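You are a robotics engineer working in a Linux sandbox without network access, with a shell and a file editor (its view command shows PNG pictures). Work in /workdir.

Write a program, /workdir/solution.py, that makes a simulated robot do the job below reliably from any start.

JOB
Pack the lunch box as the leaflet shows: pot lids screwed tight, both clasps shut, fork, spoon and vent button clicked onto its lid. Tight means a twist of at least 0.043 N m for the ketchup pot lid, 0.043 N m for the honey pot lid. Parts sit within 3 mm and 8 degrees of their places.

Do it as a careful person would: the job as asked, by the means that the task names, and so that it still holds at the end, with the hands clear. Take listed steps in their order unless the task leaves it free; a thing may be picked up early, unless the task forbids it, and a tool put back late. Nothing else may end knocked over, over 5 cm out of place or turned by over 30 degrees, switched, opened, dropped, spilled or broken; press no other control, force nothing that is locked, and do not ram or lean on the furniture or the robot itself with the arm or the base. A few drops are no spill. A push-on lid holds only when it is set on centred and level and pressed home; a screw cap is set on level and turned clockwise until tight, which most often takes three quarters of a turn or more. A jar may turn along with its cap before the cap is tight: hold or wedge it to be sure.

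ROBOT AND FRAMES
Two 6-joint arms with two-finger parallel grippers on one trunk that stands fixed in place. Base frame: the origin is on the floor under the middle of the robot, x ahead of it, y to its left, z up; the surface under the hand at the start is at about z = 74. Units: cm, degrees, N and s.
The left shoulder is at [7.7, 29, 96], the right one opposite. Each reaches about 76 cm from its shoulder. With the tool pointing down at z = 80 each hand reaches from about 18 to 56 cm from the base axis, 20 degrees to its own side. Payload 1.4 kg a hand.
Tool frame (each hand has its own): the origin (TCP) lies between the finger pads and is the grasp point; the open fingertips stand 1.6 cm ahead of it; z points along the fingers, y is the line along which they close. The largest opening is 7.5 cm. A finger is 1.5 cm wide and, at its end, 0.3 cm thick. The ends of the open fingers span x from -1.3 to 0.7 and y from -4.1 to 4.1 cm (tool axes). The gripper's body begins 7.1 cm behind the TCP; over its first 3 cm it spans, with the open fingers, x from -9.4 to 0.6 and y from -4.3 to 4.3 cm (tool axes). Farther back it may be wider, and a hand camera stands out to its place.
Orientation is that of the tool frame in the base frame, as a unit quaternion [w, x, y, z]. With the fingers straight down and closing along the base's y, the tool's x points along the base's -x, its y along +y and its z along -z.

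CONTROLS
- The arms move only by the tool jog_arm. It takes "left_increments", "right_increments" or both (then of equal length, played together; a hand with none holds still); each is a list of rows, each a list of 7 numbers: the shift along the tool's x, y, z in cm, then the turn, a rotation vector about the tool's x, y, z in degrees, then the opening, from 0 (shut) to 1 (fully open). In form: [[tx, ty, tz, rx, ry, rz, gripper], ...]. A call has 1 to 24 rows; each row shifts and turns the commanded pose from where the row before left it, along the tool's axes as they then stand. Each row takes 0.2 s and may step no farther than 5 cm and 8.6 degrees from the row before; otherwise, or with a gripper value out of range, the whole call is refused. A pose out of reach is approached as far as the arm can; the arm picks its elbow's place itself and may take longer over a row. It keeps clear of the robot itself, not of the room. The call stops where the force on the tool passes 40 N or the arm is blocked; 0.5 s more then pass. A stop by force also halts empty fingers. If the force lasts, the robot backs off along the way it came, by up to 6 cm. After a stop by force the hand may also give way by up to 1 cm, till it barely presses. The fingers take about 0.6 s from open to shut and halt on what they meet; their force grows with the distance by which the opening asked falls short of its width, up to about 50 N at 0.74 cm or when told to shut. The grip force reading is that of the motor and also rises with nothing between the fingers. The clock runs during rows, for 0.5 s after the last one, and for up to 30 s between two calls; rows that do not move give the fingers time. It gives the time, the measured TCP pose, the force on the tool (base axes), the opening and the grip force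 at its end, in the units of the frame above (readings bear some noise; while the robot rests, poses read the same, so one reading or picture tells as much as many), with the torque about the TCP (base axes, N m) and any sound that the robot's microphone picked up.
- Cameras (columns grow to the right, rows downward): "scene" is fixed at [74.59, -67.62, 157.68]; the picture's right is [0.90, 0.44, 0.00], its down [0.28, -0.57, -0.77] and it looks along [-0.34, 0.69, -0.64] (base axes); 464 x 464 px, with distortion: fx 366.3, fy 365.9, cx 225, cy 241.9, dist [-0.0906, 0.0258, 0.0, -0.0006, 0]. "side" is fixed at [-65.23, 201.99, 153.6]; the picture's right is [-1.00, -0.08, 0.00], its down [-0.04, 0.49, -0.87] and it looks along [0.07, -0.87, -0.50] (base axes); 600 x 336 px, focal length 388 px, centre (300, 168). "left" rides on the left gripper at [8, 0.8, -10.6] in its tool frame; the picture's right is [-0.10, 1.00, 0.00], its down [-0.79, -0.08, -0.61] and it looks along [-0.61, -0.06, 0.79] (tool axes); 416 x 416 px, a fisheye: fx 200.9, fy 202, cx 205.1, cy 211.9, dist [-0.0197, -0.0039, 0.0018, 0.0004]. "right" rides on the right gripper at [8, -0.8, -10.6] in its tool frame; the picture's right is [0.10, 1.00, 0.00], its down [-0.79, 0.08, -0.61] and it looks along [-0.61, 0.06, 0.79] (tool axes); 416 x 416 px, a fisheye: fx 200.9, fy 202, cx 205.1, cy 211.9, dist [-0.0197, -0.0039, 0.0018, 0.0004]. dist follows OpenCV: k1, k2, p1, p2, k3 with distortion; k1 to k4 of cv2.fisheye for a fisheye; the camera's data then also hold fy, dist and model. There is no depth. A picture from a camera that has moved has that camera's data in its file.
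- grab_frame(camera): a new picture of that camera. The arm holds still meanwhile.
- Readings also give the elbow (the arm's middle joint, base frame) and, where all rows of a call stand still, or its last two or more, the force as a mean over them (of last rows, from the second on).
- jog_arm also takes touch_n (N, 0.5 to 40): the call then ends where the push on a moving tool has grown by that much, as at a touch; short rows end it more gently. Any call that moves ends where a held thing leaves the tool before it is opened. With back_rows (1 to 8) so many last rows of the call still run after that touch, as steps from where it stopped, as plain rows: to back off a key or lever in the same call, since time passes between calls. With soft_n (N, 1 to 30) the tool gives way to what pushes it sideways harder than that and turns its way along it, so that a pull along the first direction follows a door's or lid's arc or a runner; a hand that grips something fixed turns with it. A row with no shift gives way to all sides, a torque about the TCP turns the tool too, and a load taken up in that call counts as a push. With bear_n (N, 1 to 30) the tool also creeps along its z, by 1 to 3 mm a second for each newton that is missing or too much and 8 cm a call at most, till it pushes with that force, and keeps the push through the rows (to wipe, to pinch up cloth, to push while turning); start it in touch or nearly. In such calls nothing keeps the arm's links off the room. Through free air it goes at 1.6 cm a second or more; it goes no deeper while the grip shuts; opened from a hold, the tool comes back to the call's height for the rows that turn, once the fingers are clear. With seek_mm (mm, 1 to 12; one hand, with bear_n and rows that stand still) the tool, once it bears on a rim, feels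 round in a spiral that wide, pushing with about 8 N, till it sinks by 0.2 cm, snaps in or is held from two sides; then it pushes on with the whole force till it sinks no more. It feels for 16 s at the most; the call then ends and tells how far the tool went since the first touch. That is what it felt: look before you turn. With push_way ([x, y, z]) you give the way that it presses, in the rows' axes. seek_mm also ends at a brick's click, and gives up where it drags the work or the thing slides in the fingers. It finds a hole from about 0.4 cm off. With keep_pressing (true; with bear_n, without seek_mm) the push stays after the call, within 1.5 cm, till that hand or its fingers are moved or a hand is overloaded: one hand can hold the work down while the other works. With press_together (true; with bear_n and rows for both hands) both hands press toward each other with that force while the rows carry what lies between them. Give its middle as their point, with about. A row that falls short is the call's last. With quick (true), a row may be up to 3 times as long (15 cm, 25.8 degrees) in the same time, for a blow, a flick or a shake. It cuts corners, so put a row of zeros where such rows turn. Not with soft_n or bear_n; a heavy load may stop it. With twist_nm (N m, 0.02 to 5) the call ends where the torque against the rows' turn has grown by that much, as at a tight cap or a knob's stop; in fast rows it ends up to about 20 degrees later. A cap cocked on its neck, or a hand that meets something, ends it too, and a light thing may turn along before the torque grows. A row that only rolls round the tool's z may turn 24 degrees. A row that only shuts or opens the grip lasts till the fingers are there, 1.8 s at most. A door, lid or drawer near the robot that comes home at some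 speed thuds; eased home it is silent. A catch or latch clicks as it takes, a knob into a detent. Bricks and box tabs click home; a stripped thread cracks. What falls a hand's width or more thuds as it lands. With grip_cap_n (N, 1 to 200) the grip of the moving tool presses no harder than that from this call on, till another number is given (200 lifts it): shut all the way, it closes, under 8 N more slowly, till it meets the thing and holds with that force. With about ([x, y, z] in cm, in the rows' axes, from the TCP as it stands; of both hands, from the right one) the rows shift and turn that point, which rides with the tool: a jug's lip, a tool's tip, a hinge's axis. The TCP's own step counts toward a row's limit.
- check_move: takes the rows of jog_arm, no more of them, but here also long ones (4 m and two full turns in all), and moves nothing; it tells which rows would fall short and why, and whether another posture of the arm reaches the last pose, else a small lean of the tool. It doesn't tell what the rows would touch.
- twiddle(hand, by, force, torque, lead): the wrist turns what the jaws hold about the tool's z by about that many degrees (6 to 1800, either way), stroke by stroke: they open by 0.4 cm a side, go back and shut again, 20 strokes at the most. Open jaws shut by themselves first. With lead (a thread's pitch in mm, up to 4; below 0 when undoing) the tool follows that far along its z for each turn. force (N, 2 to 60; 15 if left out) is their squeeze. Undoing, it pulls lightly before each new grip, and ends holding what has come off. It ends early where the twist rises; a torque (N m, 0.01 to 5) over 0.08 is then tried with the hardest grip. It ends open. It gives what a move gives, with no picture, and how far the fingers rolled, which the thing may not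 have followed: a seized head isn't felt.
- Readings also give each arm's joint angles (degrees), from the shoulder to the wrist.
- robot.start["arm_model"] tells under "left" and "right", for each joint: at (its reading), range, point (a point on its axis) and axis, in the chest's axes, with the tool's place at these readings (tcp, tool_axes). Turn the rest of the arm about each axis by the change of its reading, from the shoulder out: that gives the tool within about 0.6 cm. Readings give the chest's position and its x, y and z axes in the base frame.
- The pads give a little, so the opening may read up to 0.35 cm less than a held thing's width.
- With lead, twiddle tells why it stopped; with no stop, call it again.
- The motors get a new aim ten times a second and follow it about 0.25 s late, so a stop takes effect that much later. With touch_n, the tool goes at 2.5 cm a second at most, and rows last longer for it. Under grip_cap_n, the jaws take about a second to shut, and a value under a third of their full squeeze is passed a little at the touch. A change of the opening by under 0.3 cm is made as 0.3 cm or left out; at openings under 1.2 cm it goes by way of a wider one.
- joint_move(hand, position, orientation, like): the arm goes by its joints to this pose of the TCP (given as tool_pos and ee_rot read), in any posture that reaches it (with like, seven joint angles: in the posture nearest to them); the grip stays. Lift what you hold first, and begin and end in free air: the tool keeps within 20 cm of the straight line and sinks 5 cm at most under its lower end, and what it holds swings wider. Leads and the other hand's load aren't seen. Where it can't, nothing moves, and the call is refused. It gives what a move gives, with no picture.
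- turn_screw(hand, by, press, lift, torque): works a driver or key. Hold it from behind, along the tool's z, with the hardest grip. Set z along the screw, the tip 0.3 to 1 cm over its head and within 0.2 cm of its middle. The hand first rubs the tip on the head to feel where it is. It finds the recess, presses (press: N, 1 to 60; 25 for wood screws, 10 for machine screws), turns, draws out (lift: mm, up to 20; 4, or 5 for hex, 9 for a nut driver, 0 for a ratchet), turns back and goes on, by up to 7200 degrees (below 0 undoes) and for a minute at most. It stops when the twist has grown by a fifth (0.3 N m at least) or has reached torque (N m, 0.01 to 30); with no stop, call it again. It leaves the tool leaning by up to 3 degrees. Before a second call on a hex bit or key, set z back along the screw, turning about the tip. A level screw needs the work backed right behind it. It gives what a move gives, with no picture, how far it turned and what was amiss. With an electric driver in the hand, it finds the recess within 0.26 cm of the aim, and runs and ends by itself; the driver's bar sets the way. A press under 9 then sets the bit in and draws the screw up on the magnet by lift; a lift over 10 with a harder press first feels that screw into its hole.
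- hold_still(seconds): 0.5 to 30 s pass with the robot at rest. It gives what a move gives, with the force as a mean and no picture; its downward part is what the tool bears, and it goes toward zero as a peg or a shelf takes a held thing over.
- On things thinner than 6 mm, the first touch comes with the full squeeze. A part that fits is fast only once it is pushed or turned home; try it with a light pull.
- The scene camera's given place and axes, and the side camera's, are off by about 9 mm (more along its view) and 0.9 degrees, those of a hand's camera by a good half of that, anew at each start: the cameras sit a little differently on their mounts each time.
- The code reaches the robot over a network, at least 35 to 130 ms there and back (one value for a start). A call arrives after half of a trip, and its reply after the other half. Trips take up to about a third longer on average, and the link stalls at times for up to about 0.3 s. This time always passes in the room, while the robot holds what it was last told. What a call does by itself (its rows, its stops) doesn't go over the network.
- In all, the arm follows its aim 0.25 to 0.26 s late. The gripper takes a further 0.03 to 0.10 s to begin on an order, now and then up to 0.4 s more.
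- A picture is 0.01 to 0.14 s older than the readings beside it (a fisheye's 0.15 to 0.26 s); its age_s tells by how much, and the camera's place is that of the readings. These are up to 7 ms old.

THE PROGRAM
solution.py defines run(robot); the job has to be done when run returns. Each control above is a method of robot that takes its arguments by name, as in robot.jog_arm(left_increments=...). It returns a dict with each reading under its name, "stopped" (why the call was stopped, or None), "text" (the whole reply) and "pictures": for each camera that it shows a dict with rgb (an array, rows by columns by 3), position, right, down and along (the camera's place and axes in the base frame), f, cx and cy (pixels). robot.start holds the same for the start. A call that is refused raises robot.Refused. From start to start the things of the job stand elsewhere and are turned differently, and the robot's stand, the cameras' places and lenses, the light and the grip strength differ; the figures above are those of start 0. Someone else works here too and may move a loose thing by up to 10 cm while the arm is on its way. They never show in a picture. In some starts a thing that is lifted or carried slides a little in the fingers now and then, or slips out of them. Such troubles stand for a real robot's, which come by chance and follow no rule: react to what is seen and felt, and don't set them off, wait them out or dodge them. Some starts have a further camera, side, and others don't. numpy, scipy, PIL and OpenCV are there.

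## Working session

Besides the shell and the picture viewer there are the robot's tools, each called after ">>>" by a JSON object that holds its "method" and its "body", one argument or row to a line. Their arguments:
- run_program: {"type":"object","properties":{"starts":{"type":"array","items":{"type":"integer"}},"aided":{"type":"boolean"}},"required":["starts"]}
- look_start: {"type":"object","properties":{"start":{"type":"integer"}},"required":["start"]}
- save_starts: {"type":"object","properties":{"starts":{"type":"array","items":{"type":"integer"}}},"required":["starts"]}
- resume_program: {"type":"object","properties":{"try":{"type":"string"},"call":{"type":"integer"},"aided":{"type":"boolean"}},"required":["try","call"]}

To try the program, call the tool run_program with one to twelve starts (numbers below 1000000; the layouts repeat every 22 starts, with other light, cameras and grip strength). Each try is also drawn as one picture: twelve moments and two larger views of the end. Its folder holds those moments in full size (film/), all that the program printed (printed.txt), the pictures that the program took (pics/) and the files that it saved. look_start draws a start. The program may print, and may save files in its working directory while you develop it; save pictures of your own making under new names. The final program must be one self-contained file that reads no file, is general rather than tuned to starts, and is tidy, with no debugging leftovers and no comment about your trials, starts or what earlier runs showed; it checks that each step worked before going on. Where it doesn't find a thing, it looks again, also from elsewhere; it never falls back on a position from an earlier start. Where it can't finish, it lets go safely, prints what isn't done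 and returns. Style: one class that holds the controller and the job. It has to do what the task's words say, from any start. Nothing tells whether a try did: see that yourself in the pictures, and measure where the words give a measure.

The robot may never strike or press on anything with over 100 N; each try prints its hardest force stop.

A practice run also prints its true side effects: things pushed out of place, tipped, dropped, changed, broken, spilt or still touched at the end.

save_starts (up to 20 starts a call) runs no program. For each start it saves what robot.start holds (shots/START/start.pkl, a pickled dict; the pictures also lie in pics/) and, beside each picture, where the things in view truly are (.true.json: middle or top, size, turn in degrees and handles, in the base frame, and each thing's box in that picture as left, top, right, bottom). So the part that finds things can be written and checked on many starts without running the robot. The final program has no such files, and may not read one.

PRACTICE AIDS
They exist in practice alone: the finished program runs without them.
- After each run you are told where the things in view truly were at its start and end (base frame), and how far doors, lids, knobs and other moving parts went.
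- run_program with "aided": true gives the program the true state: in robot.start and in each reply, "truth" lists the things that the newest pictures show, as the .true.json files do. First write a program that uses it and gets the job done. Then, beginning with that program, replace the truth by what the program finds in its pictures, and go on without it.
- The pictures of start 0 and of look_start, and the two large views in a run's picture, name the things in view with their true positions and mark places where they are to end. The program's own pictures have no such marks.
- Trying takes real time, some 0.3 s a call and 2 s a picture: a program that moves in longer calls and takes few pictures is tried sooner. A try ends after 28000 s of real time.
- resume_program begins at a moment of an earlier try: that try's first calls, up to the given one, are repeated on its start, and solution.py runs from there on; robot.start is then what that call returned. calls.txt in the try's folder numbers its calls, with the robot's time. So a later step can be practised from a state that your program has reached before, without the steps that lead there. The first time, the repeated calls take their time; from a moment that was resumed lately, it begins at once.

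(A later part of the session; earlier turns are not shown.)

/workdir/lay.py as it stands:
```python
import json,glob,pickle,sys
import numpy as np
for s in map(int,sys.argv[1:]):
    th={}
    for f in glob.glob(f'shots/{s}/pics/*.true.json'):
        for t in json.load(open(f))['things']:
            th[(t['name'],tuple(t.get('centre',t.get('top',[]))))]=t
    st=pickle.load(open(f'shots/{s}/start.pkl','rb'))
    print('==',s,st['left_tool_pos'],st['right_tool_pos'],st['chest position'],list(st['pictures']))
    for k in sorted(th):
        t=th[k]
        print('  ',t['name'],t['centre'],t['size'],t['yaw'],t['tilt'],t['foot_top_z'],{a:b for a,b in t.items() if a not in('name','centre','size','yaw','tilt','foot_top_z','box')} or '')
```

```bash
cd /workdir; python3 lay.py 10 11 12 13 14 15 16 17 18 19 20 21 22 23| cut -c1-90 | sed 's/\[[0-9.]*, [0-9.]*, [0-9]\.[0-9]\] //' 
```

```text
== 10 [27.4, 1.45, 97.63] [30.71, -24.62, 102.6] [0.0, 0.0, 96.01] ['scene', 'right', 'lef
   cherry tomato [41.7, -32.5, 76.2] -90.0 0 [74.8, 77.6] 
   divider [54.0, -38.7, 77.5] -90.0 0 [75.3, 79.8] 
   divider [54.0, -34.3, 77.5] -90.0 0 [75.3, 79.8] 
   egg bread finger [33.7, -45.7, 75.6] -77.0 0 [74.8, 76.4] 
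   egg bread finger [37.0, -39.5, 75.6] -87.0 0 [74.8, 76.4] 
   honey pot [31.0, 24.4, 76.1] 81.0 15 [73.9, 78.4] 
   honey pot lid [32.7, 17.0, 75.4] -90.0 0 [74.8, 76.0] 
   ice pack [50.0, -49.7, 75.5] 126.0 0 [74.8, 76.2] 
   ketchup pot [27.4, 1.9, 76.2] -32.0 19 [73.7, 78.8] 
   ketchup pot lid [27.9, 9.7, 75.2] 38.0 18 [73.7, 76.8] 
   lunch box [54.7, -7.2, 77.6] -73.0 0 [74.8, 80.4] 
   lunch box lid [51.2, 23.1, 76.1] -38.0 4 [73.9, 78.3] 
   lunch fork [41.3, -6.0, 75.3] -90.0 0 [74.8, 75.9] 
   pink snack cup [27.6, -21.3, 75.9] -158.0 17 [73.6, 78.2] 
   purple snack cup [30.6, -32.3, 76.1] -85.0 0 [74.8, 77.4] 
   round cheese [35.3, 0.6, 75.8] -36.0 0 [74.8, 76.8] 
== 11 [25.59, 9.26, 102.95] [34.35, -19.75, 97.44] [0.0, 0.01, 96.01] ['scene', 'right', '
   cherry tomato [42.9, -22.9, 76.2] -89.0 0 [74.8, 77.6] 
   divider [55.2, -24.5, 77.5] -89.0 0 [75.3, 79.8] 
   divider [55.3, -28.9, 77.5] -89.0 0 [75.3, 79.8] 
   egg bread finger [33.1, -39.0, 75.6] -172.0 0 [74.8, 76.4] 
   egg bread finger [38.3, -30.0, 75.6] -86.0 0 [74.8, 76.4] 
   honey pot [34.2, 11.0, 76.5] -89.0 0 [74.8, 78.2] 
   honey pot lid [31.7, 33.2, 75.1] 40.0 15 [73.8, 76.5] 
   ice pack [59.1, -38.1, 75.5] -59.0 0 [74.8, 76.2] 
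   ketchup pot [35.4, 2.6, 76.5] -75.0 0 [74.8, 78.2] 
   ketchup pot lid [33.3, 19.0, 75.4] -89.0 0 [74.8, 76.0] 
   lunch box [54.4, -4.2, 77.6] -89.0 0 [74.8, 80.4] 
   lunch box lid [50.1, 32.1, 76.2] 49.0 0 [74.8, 77.6] 
   lunch fork [42.1, 3.6, 75.3] -89.0 0 [74.8, 75.9] 
   pink snack cup [35.0, -13.0, 76.1] -89.0 0 [74.8, 77.4] 
   purple snack cup [30.9, -23.3, 76.1] -97.0 0 [74.8, 77.4] 
   round cheese [47.7, -36.1, 75.8] 79.0 0 [74.8, 76.8] 
== 12 [27.12, 3.9, 100.5] [34.12, -19.77, 97.58] [0.0, -0.0, 96.01] ['scene', 'right', 'le
   cherry tomato [36.9, -22.3, 76.2] -91.0 0 [74.8, 77.6] 
   divider [49.0, -28.7, 77.5] -91.0 0 [75.3, 79.8] 
   divider [49.1, -24.3, 77.5] -91.0 0 [75.3, 79.8] 
   egg bread finger [32.0, -29.2, 75.6] -88.0 0 [74.8, 76.4] 
   egg bread finger [52.2, -37.7, 75.6] -126.0 0 [74.8, 76.4] 
   honey pot [22.9, -4.5, 76.2] -85.0 20 [73.9, 78.6] 
   honey pot lid [26.9, 29.6, 75.4] -136.0 0 [74.8, 76.0] 
   ice pack [40.9, -38.6, 75.5] -175.0 0 [74.8, 76.2] 
   ketchup pot [22.9, 5.4, 76.2] -78.0 18 [73.8, 78.6] 
   ketchup pot lid [29.5, 15.4, 75.4] 75.0 0 [74.8, 76.0] 
   lunch box [51.5, -5.0, 77.6] -87.0 0 [74.8, 80.4] 
   lunch box lid [45.9, 24.5, 76.2] -1.0 0 [74.8, 77.6] 
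   lunch fork [36.9, 4.2, 75.3] -91.0 0 [74.8, 75.9] 
   pink snack cup [29.3, -12.2, 76.1] -91.0 0 [74.8, 77.4] 
   purple snack cup [29.2, -21.0, 76.1] -91.0 0 [74.8, 77.4] 
   round cheese [22.3, -23.0, 75.4] -107.0 19 [73.7, 77.0] 
== 13 [29.86, 14.57, 97.52] [30.07, -14.1, 97.51] [0.01, 0.01, 96.0] ['scene', 'right', 'l
   cherry tomato [36.7, -12.5, 76.2] -90.0 0 [74.8, 77.6] 
   divider [49.0, -18.7, 77.5] -90.0 0 [75.3, 79.8] 
   divider [49.0, -14.3, 77.5] -90.0 0 [75.3, 79.8] 
   egg bread finger [26.2, -30.5, 75.6] -89.0 0 [74.8, 76.4] 
   egg bread finger [27.4, -22.6, 75.6] 127.0 0 [74.8, 76.4] 
   honey pot [41.8, 23.7, 76.5] -5.0 0 [74.8, 78.2] 
   honey pot lid [28.3, 40.7, 75.4] 19.0 0 [74.8, 76.0] 
   ice pack [44.9, -28.2, 75.5] -156.0 0 [74.8, 76.2] 
   ketchup pot [28.5, 14.0, 76.5] -90.0 0 [74.8, 78.2] 
   ketchup pot lid [22.1, 29.9, 75.1] -61.0 14 [73.8, 76.4] 
   lunch box [51.7, 1.5, 77.6] -80.0 0 [74.8, 80.4] 
   lunch box lid [46.3, 41.1, 76.2] 101.0 0 [74.8, 77.6] 
   lunch fork [36.3, 14.0, 75.3] -90.0 0 [74.8, 75.9] 
   pink snack cup [24.3, -11.9, 76.1] -140.0 0 [74.8, 77.4] 
   purple snack cup [59.4, -30.4, 75.7] 85.0 11 [73.7, 77.7] 
   round cheese [24.2, 4.7, 75.8] -44.0 0 [74.8, 76.8] 
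== 14 [25.61, 46.74, 101.83] [31.69, -10.64, 97.42] [0.01, 0.01, 96.0] ['scene', 'right', 
   cherry tomato [43.5, -15.3, 76.2] -90.0 0 [74.8, 77.6] 
   divider [55.9, -21.4, 77.5] -90.0 0 [75.3, 79.8] 
   divider [55.9, -17.0, 77.5] -90.0 0 [75.3, 79.8] 
   egg bread finger [29.8, -33.2, 75.3] 21.0 18 [74.0, 76.6] 
   egg bread finger [40.1, -22.7, 75.6] 74.0 0 [74.8, 76.4] 
   honey pot [28.6, -2.1, 76.1] -165.0 15 [73.8, 78.4] 
   honey pot lid [33.5, 40.2, 75.3] -117.0 20 [73.8, 76.8] 
   ice pack [59.6, -31.4, 75.5] 70.0 0 [74.8, 76.2] 
   ketchup pot [28.5, 29.4, 76.1] 132.0 15 [73.7, 78.5] 
   ketchup pot lid [28.5, 21.6, 75.1] -53.0 13 [73.8, 76.3] 
   lunch box [55.2, 3.2, 77.6] -90.0 0 [74.8, 80.4] 
   lunch box lid [51.5, 31.7, 76.2] 0.0 0 [74.8, 77.6] 
   lunch fork [42.9, 11.1, 75.3] -90.0 0 [74.8, 75.9] 
   pink snack cup [33.2, -11.0, 76.1] 2.0 0 [74.8, 77.4] 
   purple snack cup [29.4, -19.0, 75.9] -75.0 16 [73.7, 78.1] 
   round cheese [57.3, 20.1, 75.8] -79.0 0 [74.8, 76.8] 
== 15 [31.53, 10.59, 97.49] [23.88, -48.97, 97.26] [0.01, 0.0, 96.0] ['scene', 'right', 'l
   cherry tomato [44.3, -22.9, 76.2] -88.0 0 [74.8, 77.6] 
   divider [56.6, -24.3, 77.5] -88.0 0 [75.3, 79.8] 
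   divider [56.8, -28.7, 77.5] -88.0 0 [75.3, 79.8] 
   egg bread finger [37.1, -40.3, 75.6] -74.0 0 [74.8, 76.4] 
   egg bread finger [39.8, -30.1, 75.6] -85.0 0 [74.8, 76.4] 
   honey pot [34.2, 4.2, 76.5] -152.0 0 [74.8, 78.2] 
   honey pot lid [38.2, 26.2, 75.4] -95.0 0 [74.8, 76.0] 
   ice pack [63.8, -41.9, 75.3] -98.0 11 [74.0, 76.5] 
   ketchup pot [31.2, 33.8, 76.1] -20.0 14 [73.8, 78.4] 
   ketchup pot lid [39.7, 13.8, 75.4] 113.0 0 [74.8, 76.0] 
   lunch box [55.4, -4.0, 77.6] -88.0 0 [74.8, 80.4] 
   lunch box lid [55.2, 30.1, 76.2] 94.0 0 [74.8, 77.6] 
   lunch fork [43.0, 3.6, 75.3] -88.0 0 [74.8, 75.9] 
   pink snack cup [33.9, -2.9, 76.1] 91.0 0 [74.8, 77.4] 
   purple snack cup [31.1, -18.9, 76.1] -93.0 0 [74.8, 77.4] 
   round cheese [25.8, -10.5, 75.0] -65.0 0 [74.0, 76.0] 
== 16 [26.97, 4.77, 100.13] [33.33, -21.13, 97.44] [-0.0, -0.0, 96.01] ['scene', 'right', 
   cherry tomato [41.4, -26.2, 76.2] -93.0 0 [74.8, 77.6] 
   divider [53.4, -33.0, 77.5] -93.0 0 [75.3, 79.8] 
   divider [53.6, -28.6, 77.5] -93.0 0 [75.3, 79.8] 
   egg bread finger [36.4, -33.0, 75.6] -90.0 0 [74.8, 76.4] 
   egg bread finger [38.8, -42.7, 75.6] -40.0 0 [74.8, 76.4] 
   honey pot [28.3, 7.6, 76.2] -157.0 16 [73.8, 78.5] 
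   honey pot lid [32.4, 25.8, 75.4] -162.0 0 [74.8, 76.0] 
   ice pack [47.2, -44.1, 75.5] -180.0 0 [74.8, 76.2] 
   ketchup pot [35.7, -9.6, 76.5] -85.0 0 [74.8, 78.2] 
   ketchup pot lid [33.5, 14.4, 75.4] -112.0 0 [74.8, 76.0] 
   lunch box [54.1, -8.3, 77.6] -93.0 0 [74.8, 80.4] 
   lunch box lid [51.9, 20.3, 76.2] -3.0 0 [74.8, 77.6] 
   lunch fork [42.3, 0.3, 75.3] -93.0 0 [74.8, 75.9] 
   pink snack cup [32.3, -16.4, 76.1] 172.0 0 [74.8, 77.4] 
   purple snack cup [27.3, -23.8, 75.9] 9.0 16 [73.7, 78.0] 
   round cheese [26.7, -8.5, 75.0] 8.0 0 [74.0, 76.0] 
== 17 [26.33, 7.49, 97.51] [32.34, -22.52, 97.47] [-0.01, 0.02, 95.99] ['scene', 'right', 
   cherry tomato [43.2, -26.3, 76.2] -89.0 0 [74.8, 77.6] 
   divider [55.5, -27.8, 77.5] -89.0 0 [75.3, 79.8] 
   divider [55.6, -32.2, 77.5] -89.0 0 [75.3, 79.8] 
   egg bread finger [29.5, -42.0, 75.4] -168.0 21 [73.9, 76.8] 
   egg bread finger [43.8, -44.2, 75.6] -163.0 0 [74.8, 76.4] 
   honey pot [34.1, 7.5, 76.5] -89.0 0 [74.8, 78.2] 
   honey pot lid [29.8, 20.9, 75.4] 47.0 0 [74.8, 76.0] 
   ice pack [63.9, -42.8, 75.5] 176.0 0 [74.8, 76.2] 
   ketchup pot [30.8, -22.9, 76.5] -91.0 0 [74.8, 78.2] 
   ketchup pot lid [34.4, 13.5, 75.4] -4.0 0 [74.8, 76.0] 
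   lunch box [55.5, -1.4, 77.6] 104.0 0 [74.8, 80.4] 
   lunch box lid [54.4, 28.0, 76.0] 157.0 3 [74.2, 77.8] 
   lunch fork [42.1, 0.2, 75.3] -89.0 0 [74.8, 75.9] 
   pink snack cup [51.2, -20.7, 76.1] -148.0 0 [74.8, 77.4] 
   purple snack cup [32.9, -31.9, 76.1] 108.0 0 [74.8, 77.4] 
   round cheese [37.2, -20.3, 75.8] 37.0 0 [74.8, 76.8] 
== 18 [31.07, 12.69, 97.54] [31.49, -11.39, 97.6] [0.01, 0.02, 96.01] ['scene', 'right', '
   cherry tomato [41.5, -18.2, 76.2] -92.0 0 [74.8, 77.6] 
   divider [53.6, -24.8, 77.5] -92.0 0 [75.3, 79.8] 
   divider [53.7, -20.4, 77.5] -92.0 0 [75.3, 79.8] 
   egg bread finger [33.7, -37.5, 75.4] 168.0 8 [74.0, 76.9] 
   egg bread finger [36.6, -25.1, 75.6] -89.0 0 [74.8, 76.4] 
   honey pot [34.3, 16.0, 76.5] -92.0 0 [74.8, 78.2] 
   honey pot lid [27.8, 23.0, 75.0] 93.0 12 [74.0, 76.1] 
   ice pack [49.4, -33.8, 75.5] 89.0 0 [74.8, 76.2] 
   ketchup pot [36.3, 6.7, 76.5] 133.0 0 [74.8, 78.2] 
   ketchup pot lid [42.6, 24.6, 75.4] -159.0 0 [74.8, 76.0] 
   lunch box [56.3, 3.6, 77.6] -80.0 0 [74.8, 80.4] 
   lunch box lid [40.4, 37.3, 76.0] -179.0 4 [73.9, 78.1] 
   lunch fork [41.8, 8.3, 75.3] -92.0 0 [74.8, 75.9] 
   pink snack cup [34.1, -8.0, 76.1] -92.0 0 [74.8, 77.4] 
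   purple snack cup [33.8, -16.8, 76.1] -92.0 0 [74.8, 77.4] 
   round cheese [30.0, 0.1, 75.8] 8.0 0 [74.8, 76.8] 
== 19 [34.16, 19.99, 97.42] [30.94, -13.5, 97.61] [-0.01, 0.01, 96.02] ['scene', 'right', 
   cherry tomato [42.6, -11.3, 76.2] -90.0 0 [74.8, 77.6] 
   divider [54.9, -17.5, 77.5] -90.0 0 [75.3, 79.8] 
   divider [54.9, -13.1, 77.5] -90.0 0 [75.3, 79.8] 
   egg bread finger [31.3, -30.5, 75.4] -141.0 9 [73.9, 76.9] 
   egg bread finger [46.8, -30.8, 75.3] 92.0 16 [74.0, 76.6] 
   honey pot [31.2, 24.9, 76.5] -106.0 0 [74.8, 78.2] 
   honey pot lid [35.3, 43.0, 75.4] 111.0 0 [74.8, 76.0] 
   ice pack [47.7, -23.5, 75.5] 94.0 0 [74.8, 76.2] 
   ketchup pot [34.5, 15.3, 76.5] -90.0 0 [74.8, 78.2] 
   ketchup pot lid [33.8, 30.8, 75.4] -90.0 0 [74.8, 76.0] 
   lunch box [54.5, 7.2, 77.6] -90.0 0 [74.8, 80.4] 
   lunch box lid [51.1, 35.7, 76.2] 0.0 0 [74.8, 77.6] 
   lunch fork [42.3, 15.2, 75.3] -90.0 0 [74.8, 75.9] 
   pink snack cup [35.0, -1.2, 76.1] -90.0 0 [74.8, 77.4] 
   purple snack cup [32.1, 7.6, 76.1] 170.0 0 [74.8, 77.4] 
   round cheese [28.6, -16.8, 75.5] -160.0 27 [73.7, 77.4] 
== 20 [25.58, 9.24, 100.84] [24.86, -47.52, 101.86] [0.01, -0.02, 95.99] ['scene', 'right'
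   cherry tomato [41.8, -19.3, 76.2] -90.0 0 [74.8, 77.6] 
   divider [54.1, -25.6, 77.5] -90.0 0 [75.3, 79.8] 
   divider [54.1, -21.2, 77.5] -90.0 0 [75.3, 79.8] 
   egg bread finger [33.7, -37.9, 75.5] -147.0 9 [73.9, 77.2] 
   egg bread finger [37.1, -26.3, 75.6] -87.0 0 [74.8, 76.4] 
   honey pot [29.6, 15.5, 76.5] 35.0 0 [74.8, 78.2] 
   honey pot lid [29.6, 40.2, 74.6] 104.0 0 [74.0, 75.2] 
   ice pack [56.7, -36.8, 75.5] 166.0 0 [74.8, 76.2] 
   ketchup pot [36.7, 15.9, 76.5] 177.0 0 [74.8, 78.2] 
   ketchup pot lid [27.8, 3.1, 75.2] -17.0 16 [73.9, 76.5] 
   lunch box [54.4, 1.8, 77.6] -105.0 0 [74.8, 80.4] 
   lunch box lid [50.3, 27.6, 76.2] 0.0 0 [74.8, 77.6] 
   lunch fork [41.5, 7.2, 75.3] -90.0 0 [74.8, 75.9] 
   pink snack cup [34.2, -9.3, 76.1] -90.0 0 [74.8, 77.4] 
   purple snack cup [34.1, -18.1, 76.1] -90.0 0 [74.8, 77.4] 
   round cheese [55.1, -15.5, 75.8] -13.0 0 [74.8, 76.8] 
== 21 [31.12, 11.83, 97.55] [29.85, -15.04, 97.57] [0.01, 0.02, 96.01] ['scene', 'right', 
   cherry tomato [36.3, -17.5, 76.2] -91.0 0 [74.8, 77.6] 
   divider [48.5, -23.8, 77.5] -91.0 0 [75.3, 79.8] 
   divider [48.5, -19.4, 77.5] -91.0 0 [75.3, 79.8] 
   egg bread finger [26.8, -36.9, 75.3] 87.0 16 [74.0, 76.6] 
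   egg bread finger [38.2, -36.1, 75.6] 147.0 10 [73.9, 77.2] 
   honey pot [28.5, 8.6, 76.5] -5.0 0 [74.8, 78.2] 
   honey pot lid [24.9, 38.3, 75.1] 79.0 15 [73.8, 76.5] 
   ice pack [48.2, -34.6, 75.5] -8.0 0 [74.8, 76.2] 
   ketchup pot [31.6, -23.7, 76.5] 140.0 0 [74.8, 78.2] 
   ketchup pot lid [29.1, 1.8, 75.4] -9.0 0 [74.8, 76.0] 
   lunch box [50.9, 1.0, 77.6] 78.0 0 [74.8, 80.4] 
   lunch box lid [51.7, 35.5, 76.0] 87.0 3 [74.0, 78.1] 
   lunch fork [36.1, 9.0, 75.3] -91.0 0 [74.8, 75.9] 
   pink snack cup [28.7, -7.4, 76.1] -91.0 0 [74.8, 77.4] 
   purple snack cup [22.0, -16.7, 75.8] 55.0 16 [73.5, 78.1] 
   round cheese [42.5, 17.7, 75.8] 4.0 0 [74.8, 76.8] 
== 22 [30.68, 12.87, 100.4] [25.96, -46.97, 97.59] [-0.02, -0.01, 96.0] ['scene', 'right',
   cherry tomato [38.7, -13.9, 76.2] -88.0 0 [74.8, 77.6] 
   divider [51.0, -15.3, 77.5] -88.0 0 [75.3, 79.8] 
   divider [51.2, -19.7, 77.5] -88.0 0 [75.3, 79.8] 
   egg bread finger [41.5, -28.1, 75.6] 163.0 0 [74.8, 76.4] 
   egg bread finger [58.5, -28.2, 75.6] -102.0 0 [74.8, 76.4] 
   honey pot [25.4, 36.5, 76.5] 170.0 0 [74.8, 78.2] 
   honey pot lid [26.3, 45.4, 74.6] 23.0 0 [74.0, 75.2] 
   ice pack [48.3, -29.3, 75.5] -177.0 0 [74.8, 76.2] 
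   ketchup pot [38.5, 21.8, 76.5] 92.0 0 [74.8, 78.2] 
   ketchup pot lid [23.6, 29.4, 75.2] -61.0 18 [73.7, 76.7] 
   lunch box [50.6, 1.6, 77.6] -96.0 0 [74.8, 80.4] 
   lunch box lid [45.6, 33.3, 76.2] 2.0 0 [74.8, 77.6] 
   lunch fork [37.5, 12.6, 75.3] -88.0 0 [74.8, 75.9] 
   pink snack cup [30.5, 4.2, 76.1] -113.0 0 [74.8, 77.4] 
   purple snack cup [28.2, -10.7, 76.1] 140.0 0 [74.8, 77.4] 
   round cheese [53.8, 19.1, 75.8] -90.0 0 [74.8, 76.8] 
== 23 [27.22, 3.39, 97.5] [32.0, -22.98, 97.41] [0.0, -0.01, 96.01] ['scene', 'right', 'le
   cherry tomato [44.1, -28.4, 76.2] -88.0 0 [74.8, 77.6] 
   divider [56.4, -29.9, 77.5] -88.0 0 [75.3, 79.8] 
   divider [56.5, -34.3, 77.5] -88.0 0 [75.3, 79.8] 
   egg bread finger [32.4, -47.2, 75.5] 125.0 9 [73.9, 77.1] 
   egg bread finger [42.4, -44.8, 75.6] -12.0 0 [74.8, 76.4] 
   honey pot [35.0, 5.3, 76.5] -88.0 0 [74.8, 78.2] 
   honey pot lid [30.1, 19.9, 75.4] 0.0 0 [74.8, 76.0] 
   ice pack [63.1, -41.8, 75.5] -71.0 0 [74.8, 76.2] 
   ketchup pot [31.6, -1.3, 76.5] -97.0 0 [74.8, 78.2] 
   ketchup pot lid [31.2, 13.7, 75.4] 167.0 0 [74.8, 76.0] 
   lunch box [55.4, -9.6, 77.6] -88.0 0 [74.8, 80.4] 
   lunch box lid [52.8, 24.6, 76.1] 4.0 3 [74.1, 78.1] 
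   lunch fork [43.0, -2.0, 75.3] -88.0 0 [74.8, 75.9] 
   pink snack cup [30.3, -35.1, 75.9] -157.0 18 [73.6, 78.3] 
   purple snack cup [38.6, -35.1, 76.1] 89.0 0 [74.8, 77.4] 
   round cheese [35.6, -11.8, 75.8] -177.0 0 [74.8, 76.8] 
```

```bash
cd /workdir; mkdir -p ex; cat > ex/base.py <<'E'
import numpy as np, pickle, time
from scipy.spatial.transform import Rotation as Rot
np.set_printoptions(precision=2, suppress=True, linewidth=160)
def qR(q): return Rot.from_quat([q[1],q[2],q[3],q[0]]).as_matrix()
def Rq(R):
    q=Rot.from_matrix(R).as_quat(); return [q[3],q[0],q[1],q[2]]
def rv(v): return Rot.from_rotvec(np.radians(v)).as_matrix()
def vr(R): return np.degrees(Rot.from_matrix(R).as_rotvec())
DOWN=np.diag([-1.,1,-1])
def down(yaw=0,pitch=0): return rv([0,0,yaw])@rv([0,-pitch,0])@DOWN
class B:
    def __init__(s,robot):
        s.r=robot; s.last=robot.start; s.g={'left':1.,'right':1.}; s.log=[]
        s.cmd={h:s.pose(h) for h in s.g}
    def pose(s,h): return np.array(s.last[h+'_tool_pos'],float), qR(s.last[h+'_ee_rot'])
    def rows(s,p0,R0,p,R,g,step=4.,ang=8.,n=None):
        w=vr(R0.T@R); n=n or max(1,int(np.ceil(max(np.linalg.norm(p-p0)/step,np.linalg.norm(w)/ang))))
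        out=[]
        for i in range(n):
            Ri=R0@rv(w*i/n); out.append([*map(float,Ri.T@(p-p0)/n),*map(float,w/n),g])
        return out
    def jog(s,h,rows,**k):
        for i in range(0,len(rows),24):
            s.last=s.r.jog_arm(**{h+'_increments':rows[i:i+24]},**k)
            s.log.append(('jog',h,rows[i:i+24],k,{a:b for a,b in s.last.items() if a!='pictures'}))
            if s.last['stopped']: print('STOP',s.last['stopped']); break
        return s.last
    def go(s,h,p,R,g=None,step=4.,ang=8.,**k):
        if g is not None: s.g[h]=g
        p=np.array(p,float); p0,R0=s.pose(h)
        s.jog(h,s.rows(p0,R0,p,R,s.g[h],step,ang),**k)
        p1,R1=s.pose(h); print(h,'go',p,'err',p1-p,vr(R1@R.T),'F',s.last[h+'_wrist_force'],'J',s.last[h+'_joint angles'],'t',s.last['clock'])
    def pic(s,c):
        r=s.r.grab_frame(camera=c); s.log.append(('pic',c,r,{a:b for a,b in s.last.items() if a!='pictures'})); return r
    def save(s): pickle.dump(s.log,open('log.pkl','wb'))
E
cat ex/base.py > solution.py; cat >> solution.py <<'E'
def run(robot):
    b=B(robot)
    print(robot.start.keys())
    print(robot.start.get('truth'))
    t=time.time()
    b.go('left',[28,32,102],down())
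    print(b.last['text'], b.last.keys(), list(b.last['pictures']), time.time()-t)
    b.go('right',[45,0,103],down(0,40))
    t=time.time()
    r=b.pic('right'); print(r.keys(), r['text'], time.time()-t)
    b.go('right',[52,0,103],down(0,55))
    b.pic('right')
    for y in (-9,0,9):
        b.go('right',[58,y,103],down(0,50))
        b.pic('right')
    for y in (9,0,-9):
        b.go('right',[56,y,94],down(0,50))
        b.pic('right')
    b.save()
E
```

```text
(no output)
```

>>> {"method": "run_program", "body": {
  "starts": [0],
  "aided": true
}}

```text
start 0: the program ran to its end; ended at 12 s after 17 calls; force stops 0; side effects: none; picture: runs/004_start0/film.png
truly, at the start (base frame, cm): lunch box middle [50.6, 1.6, 77.6], turned -96.0 degrees; divider middle [51.0, -15.3, 77.5], turned -88.0 degrees; divider middle [51.2, -19.7, 77.5], turned -88.0 degrees; ice pack middle [48.3, -29.3, 75.5], turned -177.0 degrees; egg bread finger middle [58.5, -28.2, 75.6], turned -102.0 degrees; egg bread finger middle [41.5, -28.1, 75.6], turned 163.0 degrees; pink snack cup middle [30.5, 4.2, 76.1], turned -113.0 degrees; purple snack cup middle [28.2, -10.7, 76.1], turned 140.0 degrees; cherry tomato middle [38.7, -13.9, 76.2], turned -88.0 degrees; round cheese middle [53.8, 19.1, 75.8], turned -90.0 degrees; ketchup pot middle [38.5, 21.8, 76.5], turned 92.0 degrees; honey pot middle [25.4, 36.5, 76.5], turned 170.0 degrees; lunch box lid middle [45.6, 33.3, 76.2], turned 2.0 degrees; ketchup pot lid middle [23.6, 29.4, 75.2], turned -61.0 degrees; honey pot lid middle [26.3, 45.4, 74.6], turned 23.0 degrees; lunch fork middle [37.5, 12.6, 75.3], turned -88.0 degrees
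truly, at the end (base frame, cm): lunch box middle [50.6, 1.6, 77.6], turned -96.0 degrees; divider middle [51.0, -15.3, 77.5], turned -88.0 degrees; divider middle [51.2, -19.7, 77.5], turned -88.0 degrees; ice pack middle [48.3, -29.3, 75.5], turned -177.0 degrees; egg bread finger middle [58.5, -28.2, 75.6], turned -102.0 degrees; egg bread finger middle [41.5, -28.1, 75.6], turned 163.0 degrees; pink snack cup middle [30.5, 4.2, 76.1], turned -113.0 degrees; purple snack cup middle [28.2, -10.7, 76.1], turned 140.0 degrees; cherry tomato middle [38.7, -13.9, 76.2], turned -88.0 degrees; round cheese middle [53.8, 19.1, 75.8], turned -90.0 degrees; ketchup pot middle [38.5, 21.8, 76.5], turned 92.0 degrees; honey pot middle [25.4, 36.5, 76.5], turned 170.0 degrees; lunch box lid middle [45.6, 33.3, 76.2], turned 2.0 degrees; ketchup pot lid middle [23.6, 29.4, 75.2], turned -61.0 degrees; honey pot lid middle [26.3, 45.4, 74.6], turned 23.0 degrees; lunch fork middle [37.5, 12.6, 75.3], turned -88.0 degrees
 102.] err [ 0.47  0.01 -0.05] [ 0.23 -0.23  0.  ] F [3.6, 0.0, 1.1] J [-4.2, -0.2, 0.0, 95.8, 84.2, 90.2, -4.2] t 1.6
clock: 1.6
left_tool_pos: [28.47, 32.01, 101.95]
left_ee_rot: [0.002, 0.0, 1.0, 0.002]
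left_wrist_force: [3.6, 0.0, 1.1]
left_torque: [0.02, -0.05, 0.09]
left_width: 7.49
left_grasp_force: 0.1
left_joint angles: [-4.2, -0.2, 0.0, 95.8, 84.2, 90.2, -4.2]
left_elbow: [7.9, 30.1, 122.4]
right_tool_pos: [30.65, -14.06, 97.73]
right_ee_rot: [0.009, -0.001, 1.0, 0.001]
right_wrist_force: [-0.6, -0.2, -0.7]
right_torque: [0.02, -0.01, 0.02]
right_width: 7.49
right_grasp_force: 0.0
right_joint angles: [28.9, 12.0, 0.0, 91.7, 75.3, 90.4, 28.8]
right_elbow: [12.6, -26.41, 121.8]
left joints allow a turn about the tool's z of: [120.0, -130.0]
chest position: [0.01, -0.01, 96.01]
chest axes: [[1.0, 0.0, 0.0], [0.0, 1.0, 0.0], [0.0, 0.0, 1.0]] dict_keys(['stopped', 'text', 'clock', 'left_tool_pos', 'left_ee_rot', 'left_wrist_force', 'left_torque', 'left_width', 'left_grasp_force', 'left_joint angles', 'left_elbow', 'right_tool_pos', 'right_ee_rot', 'right_wrist_force', 'right_torque', 'right_width', 'right_grasp_force', 'right_joint angles', 'right_elbow', "left joints allow a turn about the tool's z of", 'chest position', 'chest axes', 'truth', 'pictures']) [] 0.7593317031860352
right go [ 45.   0. 103.] err [-0.36 -0.32  0.02] [ 0.25  0.95 -0.03] F [1.0, -0.9, -0.1] J [43.2, 29.5, 0.0, 60.3, 59.4, 115.4, 36.2] t 3.4
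dict_keys(['stopped', 'text', 'taken', 'truth', 'pictures']) taken 0.4320948123931885
right go [ 52.   0. 103.] err [0.17 0.56 0.94] [ 0.76 -0.95  0.27] F [-1.8, -1.3, 1.0] J [41.0, 31.1, 0.0, 65.3, 35.1, 122.4, 26.3] t 4.4
right go [ 58.  -9. 103.] err [ 0.   -0.28 -0.41] [-0.83 -0.57 -0.39] F [-8.9, -4.1, -3.7] J [26.6, 33.3, 0.0, 62.5, 37.0, 111.1, 17.3] t 5.7
right go [ 58.   0. 103.] err [ 0.29 -0.52  0.72] [ 0.69 -0.46  0.7 ] F [-3.5, -2.7, 0.1] J [34.6, 57.4, 0.0, 16.3, 60.9, 115.1, 23.6] t 7.0
right go [ 58.   9. 103.] err [ 0.21 -9.48  0.22] [ 0.37 -0.05  0.55] F [-2.2, -2.2, 1.6] J [34.7, 58.3, 0.0, 15.4, 61.7, 115.3, 23.8] t 7.9
right go [56.  9. 94.] err [-0.1  -1.71  1.93] [0.47 0.1  0.35] F [-4.7, -3.9, 0.2] J [42.9, 64.9, 0.0, 19.6, 54.2, 120.9, 30.8] t 9.6
right go [56.  0. 94.] err [-0.11 -0.15 -1.96] [-1.82  1.33 -0.98] F [7.4, 5.5, 0.5] J [37.1, 44.7, 0.0, 65.7, 28.3, 118.7, 26.2] t 10.8
right go [56. -9. 94.] err [0.05 0.32 0.06] [ 0.41 -0.05 -0.06] F [5.1, 3.5, 1.5] J [27.9, 30.6, 0.0, 85.9, 17.0, 110.8, 19.0] t 12.3
```

```bash
cd /workdir; ls -R runs/004_start0; cat runs/004_start0/calls.txt | cut -c1-300; head -c 1500 runs/004_start0/printed.txt; python3 -c "
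import cv2,glob,numpy as np
fs=sorted(glob.glob('runs/004_start0/pics/*right.png'))[1:]
print(fs)
ims=[cv2.resize(cv2.imread(f)[::-1,::-1],None,fx=1.2,fy=1.2,interpolation=cv2.INTER_CUBIC) for f in fs]
cv2.imwrite('v/a.png',np.vstack([np.hstack(ims[:4]),np.hstack(ims[4:8])]))
"
```

```text
runs/004_start0:
calls.txt
film
film.png
log.pkl
pics
printed.txt
solution.py

runs/004_start0/film:
00_0s.png
01_0s.png
02_6s.png
03_6s.png
04_6s.png
05_6s.png
06_11s.png
07_11s.png
08_11s.png
09_11s.png
10_12s.png
11_12s.png

runs/004_start0/pics:
000_left.json
000_left.png
000_right.json
000_right.png
000_scene.json
000_scene.png
000_side.json
000_side.png
003_right.json
003_right.png
005_right.json
005_right.png
008_right.json
008_right.png
010_right.json
010_right.png
012_right.json
012_right.png
014_right.json
014_right.png
017_right.json
017_right.png
019_right.json
019_right.png
1 1.6 s jog_arm
2 3.4 s jog_arm
3 3.4 s grab_frame
4 4.4 s jog_arm
5 4.5 s grab_frame
6 5.7 s jog_arm
7 5.7 s grab_frame
8 7.0 s jog_arm
9 7.1 s grab_frame
10 7.9 s jog_arm
11 8.1 s grab_frame
12 9.6 s jog_arm
13 9.7 s grab_frame
14 10.8 s jog_arm
15 10.9 s grab_frame
16 12.3 s jog_arm
17 12.3 s grab_frame
dict_keys(['stopped', 'text', 'clock', 'left_tool_pos', 'left_ee_rot', 'left_wrist_force', 'left_torque', 'left_width', 'left_grasp_force', 'left_joint angles', 'left_elbow', 'right_tool_pos', 'right_ee_rot', 'right_wrist_force', 'right_torque', 'right_width', 'right_grasp_force', 'right_joint angles', 'right_elbow', 'chest position', 'chest axes', 'truth', 'pictures', 'arm_model'])
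[{'name': 'lunch box', 'centre': [50.6, 1.6, 77.6], 'size': [23.5, 15.0, 5.6], 'yaw': -96.0, 'tilt': 0, 'foot_top_z': [74.8, 80.4]}, {'name': 'divider', 'centre': [51.0, -15.3, 77.5], 'size': [0.4, 14.2, 4.5], 'yaw': -88.0, 'tilt': 0, 'foot_top_z': [75.3, 79.8]}, {'name': 'divider', 'centre': [51.2, -19.7, 77.5], 'size': [0.4, 14.2, 4.5], 'yaw': -88.0, 'tilt': 0, 'foot_top_z': [75.3, 79.8]}, {'name': 'ice pack', 'centre': [48.3, -29.3, 75.5], 'size': [4.2, 12.5, 1.4], 'yaw': -177.0, 'tilt': 0, 'foot_top_z': [74.8, 76.2]}, {'name': 'egg bread finger', 'centre': [58.5, -28.2, 75.6], 'size': [3.5, 9.7, 1.6], 'yaw': -102.0, 'tilt': 0, 'foot_top_z': [74.8, 76.4]}, {'name': 'egg bread finger', 'centre': [41.5, -28.1, 75.6], 'size': [3.5, 9.7, 1.6], 'yaw': 163.0, 'tilt': 0, 'foot_top_z': [74.8, 76.4]}, {'name': 'pink snack cup', 'centre': [30.5, 4.2, 76.1], 'size': [5.6, 5.6, 2.6], 'yaw': -113.0, 'tilt': 0, 'foot_top_z': [74.8, 77.4]}, {'name': 'purple snack cup', 'centre': [28.2, -10.7, 76.1], 'size': [5.6, 5.6, 2.6], 'yaw': 140.0, 'tilt': 0, 'foot_top_z': [74.8, 77.4]}, {'name': 'cherry tomato', 'centr['runs/004_start0/pics/003_right.png', 'runs/004_start0/pics/005_right.png', 'runs/004_start0/pics/008_right.png', 'runs/004_start0/pics/010_right.png', 'runs/004_start0/pics/012_right.png', 'runs/004_start0/pics/014_right.png', 'runs/004_start0/pics/017_right.png', 'runs/004_start0/pics/019_right.png']
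```

View /workdir/v/a.png

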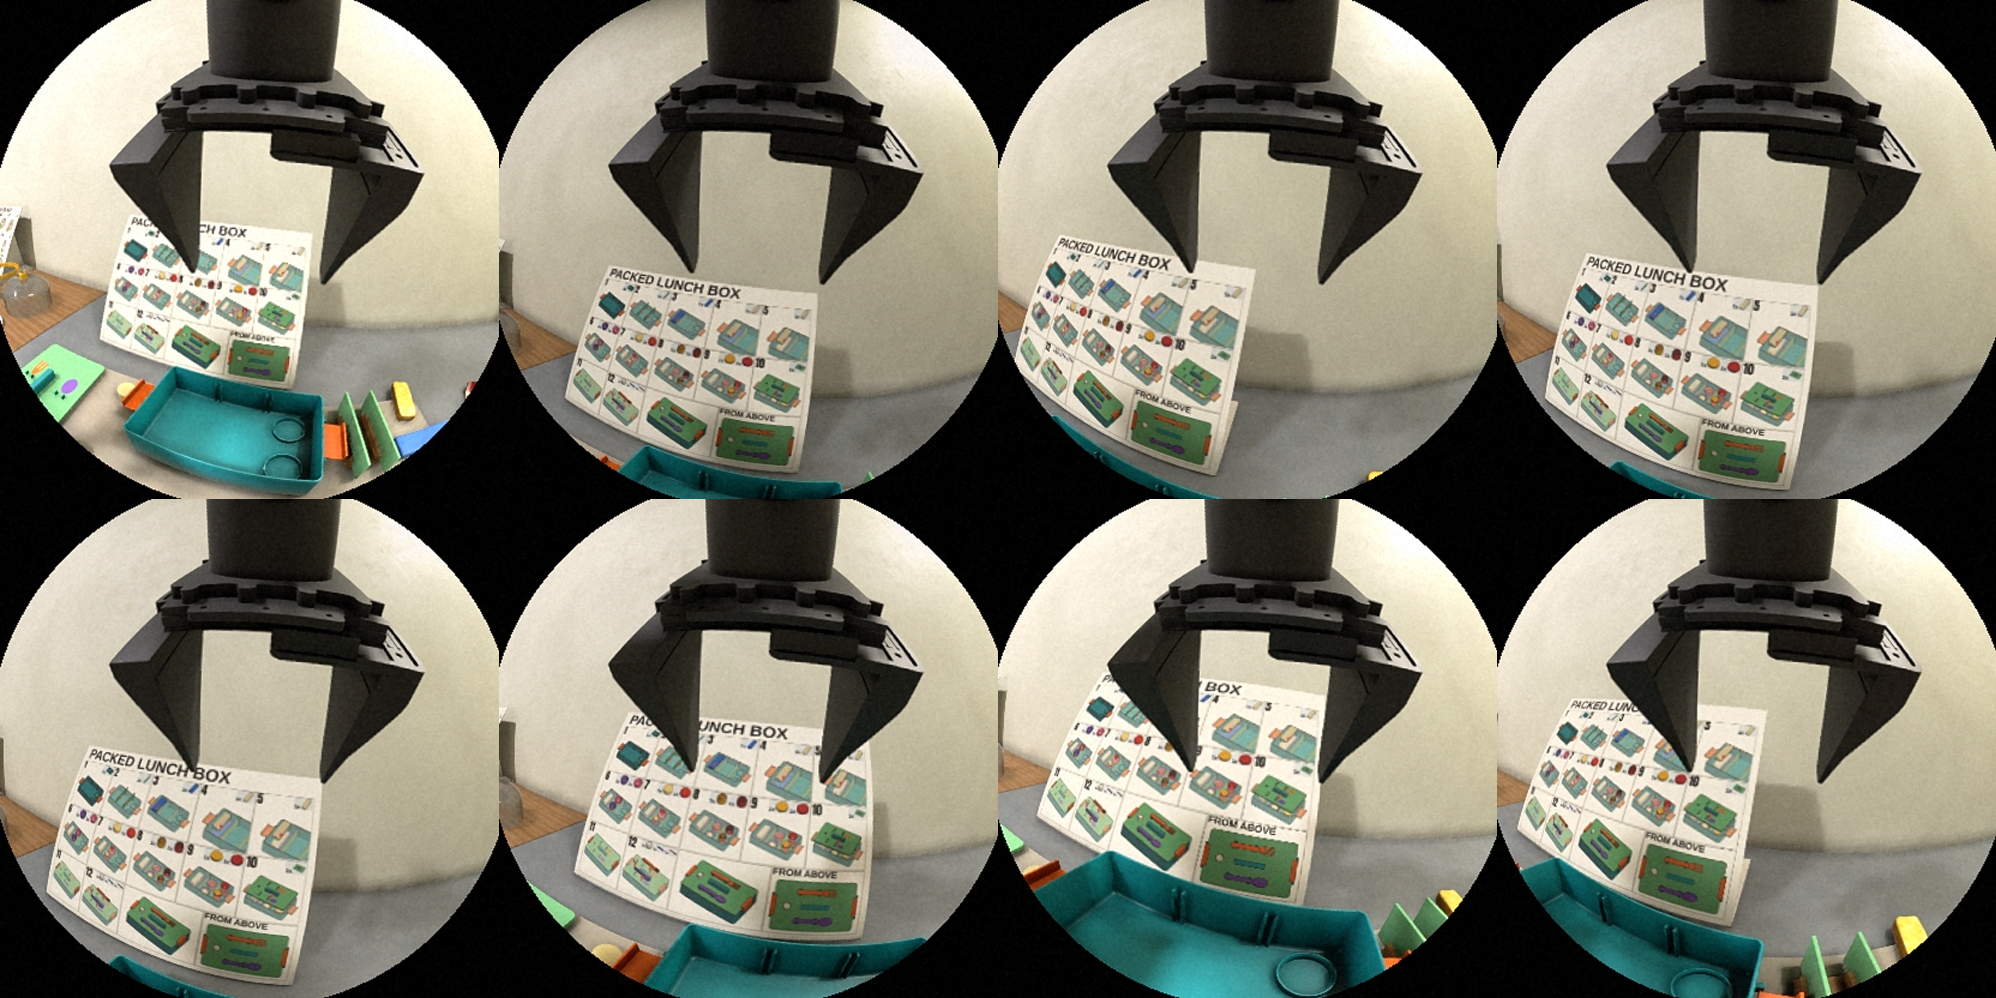

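View /workdir/runs/004_start0/film.png

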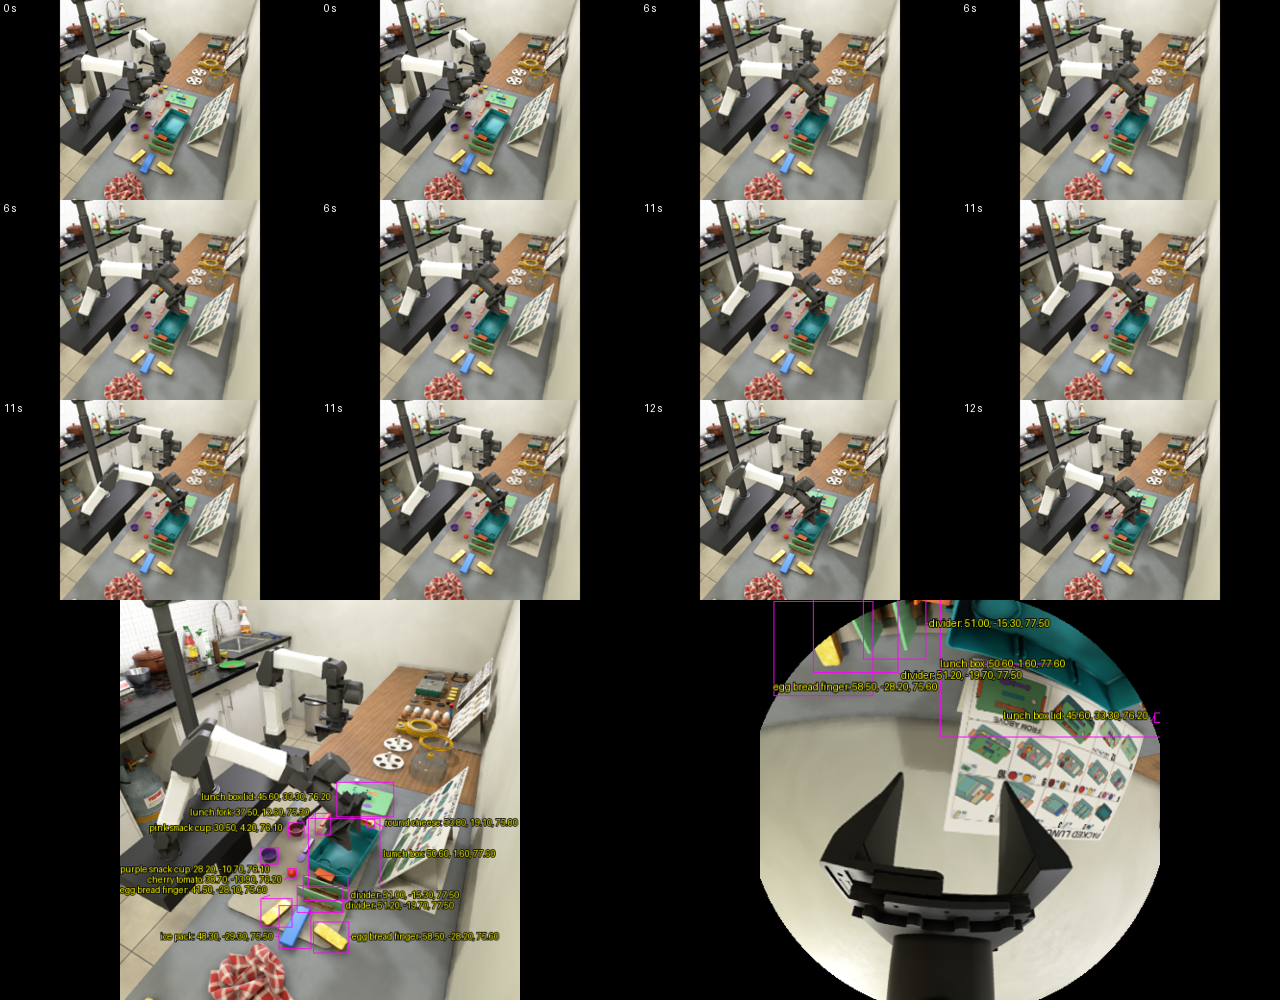

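```bash
cd /workdir; cat > cam.py <<'E'
import numpy as np, json, cv2
class Cam:
    def __init__(s,d,rgb=None):
        s.d=d; s.rgb=d.get('rgb') if rgb is None else rgb
        s.p=np.array(d['position'],float); R=np.array([d['right'],d['down'],d['along']],float).T
        u,_,v=np.linalg.svd(R); s.R=u@v
        s.f=np.array([d['f'],d.get('fy',d['f'])]); s.c=np.array([d['cx'],d['cy']]); s.k=np.array(d.get('dist',[0]*5),float); s.m=d.get('model')
    def proj(s,P):
        q=(np.asarray(P,float)-s.p)@s.R
        if s.m=='fisheye':
            r=np.hypot(q[...,0],q[...,1])+1e-12; t=np.arctan2(r,q[...,2]); t2=t*t
            td=t*(1+t2*(s.k[0]+t2*(s.k[1]+t2*(s.k[2]+t2*s.k[3]))))
            return q[...,:2]*(td/r)[...,None]*s.f+s.c
        x=q[...,0]/q[...,2]; y=q[...,1]/q[...,2]; r2=x*x+y*y; k=s.k
        a=1+k[0]*r2+k[1]*r2*r2+k[4]*r2**3
        return np.stack([x*a+2*k[2]*x*y+k[3]*(r2+2*x*x),y*a+k[2]*(r2+2*y*y)+2*k[3]*x*y],-1)*s.f+s.c
    def ray(s,uv):
        m=(np.asarray(uv,float)-s.c)/s.f
        if s.m=='fisheye':
            td=np.linalg.norm(m,axis=-1)+1e-12; t=td.copy()
            for _ in range(8):
                t2=t*t; t=td/(1+t2*(s.k[0]+t2*(s.k[1]+t2*(s.k[2]+t2*s.k[3]))))
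            d=np.concatenate([m*(np.sin(t)/td)[...,None],np.cos(t)[...,None]],-1)
        else:
            n=cv2.undistortPoints(m.reshape(-1,1,2),np.eye(3),s.k).reshape(m.shape)
            d=np.concatenate([n,np.ones(n.shape[:-1]+(1,))],-1); d/=np.linalg.norm(d,axis=-1,keepdims=True)
        return d@s.R.T
    def onz(s,uv,z):
        d=s.ray(uv); return s.p+d*((z-s.p[2])/d[...,2])[...,None]
def load(f):
    return Cam(json.load(open(f[:-4]+'.json')),cv2.imread(f)[...,::-1].copy())
def tri(cams,uvs):
    A=np.zeros((3,3));b=np.zeros(3)
    for c,uv in zip(cams,uvs):
        d=c.ray(np.array(uv,float)); M=np.eye(3)-np.outer(d,d); A+=M;b+=M@c.p
    return np.linalg.solve(A,b)
E
python3 -c "
from cam import *
s=load('shots/0/pics/000_scene.png'); a=load('runs/004_start0/pics/005_right.png')
def A(x,y): return (415-(x-499)/1.2,415-y/1.2)
def S(x,y): return (140+x/4,170+y/4)
print(tri([s,a],[S(1055,92),A(610,267)]),tri([s,a],[S(945,475),A(817,293)]),tri([s,a],[S(620,660),A(797,474)]),tri([s,a],[S(788,300),A(565,400)]))
"
```

```text
[ 82.16392959  33.52903191 101.03608277] [79.45907663 -8.07111086 99.99788021] [63.77541171 -6.29687832 74.3277199 ] [66.48894775 35.54598212 74.85150893]
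```

```bash
cd /workdir; cat ex/base.py > solution.py; cat >> solution.py <<'E'
def run(robot):
    b=B(robot)
    up=np.array([15.7,0,25.9]); up/=np.linalg.norm(up); n=np.array([-up[2],0,up[0]])
    def P(y,s): return np.array([63.8+(y+6.3)*0.065,y,74.3])+up*s
    b.go('right',[28,-32,102],down())
    b.go('left',[50,20,103],down(0,45))
    for s,ys,pitch in((27,(30,22,14,6),58),(19,(6,14,22,30),50),(12,(30,22,14,6),40)):
        for y in ys:
            b.go('left',P(y,s)+n*4.5,down(-10 if y<10 else 0,pitch),step=3)
            b.r.hold_still(seconds=0.5)
            b.pic('left')
    b.go('left',[50,20,103],down(0,45))
    b.go('left',[28,32,102],down())
    b.go('right',[50,-5,103],down(0,45))
    for s,ys,pitch in((27,(-2,),58),(19,(-2,),50),(12,(-2,),40)):
        for y in ys:
            b.go('right',P(y,s)+n*4.5,down(15,pitch),step=3)
            b.r.hold_still(seconds=0.5)
            b.pic('right')
    b.save()
E
```

```text
(no output)
```

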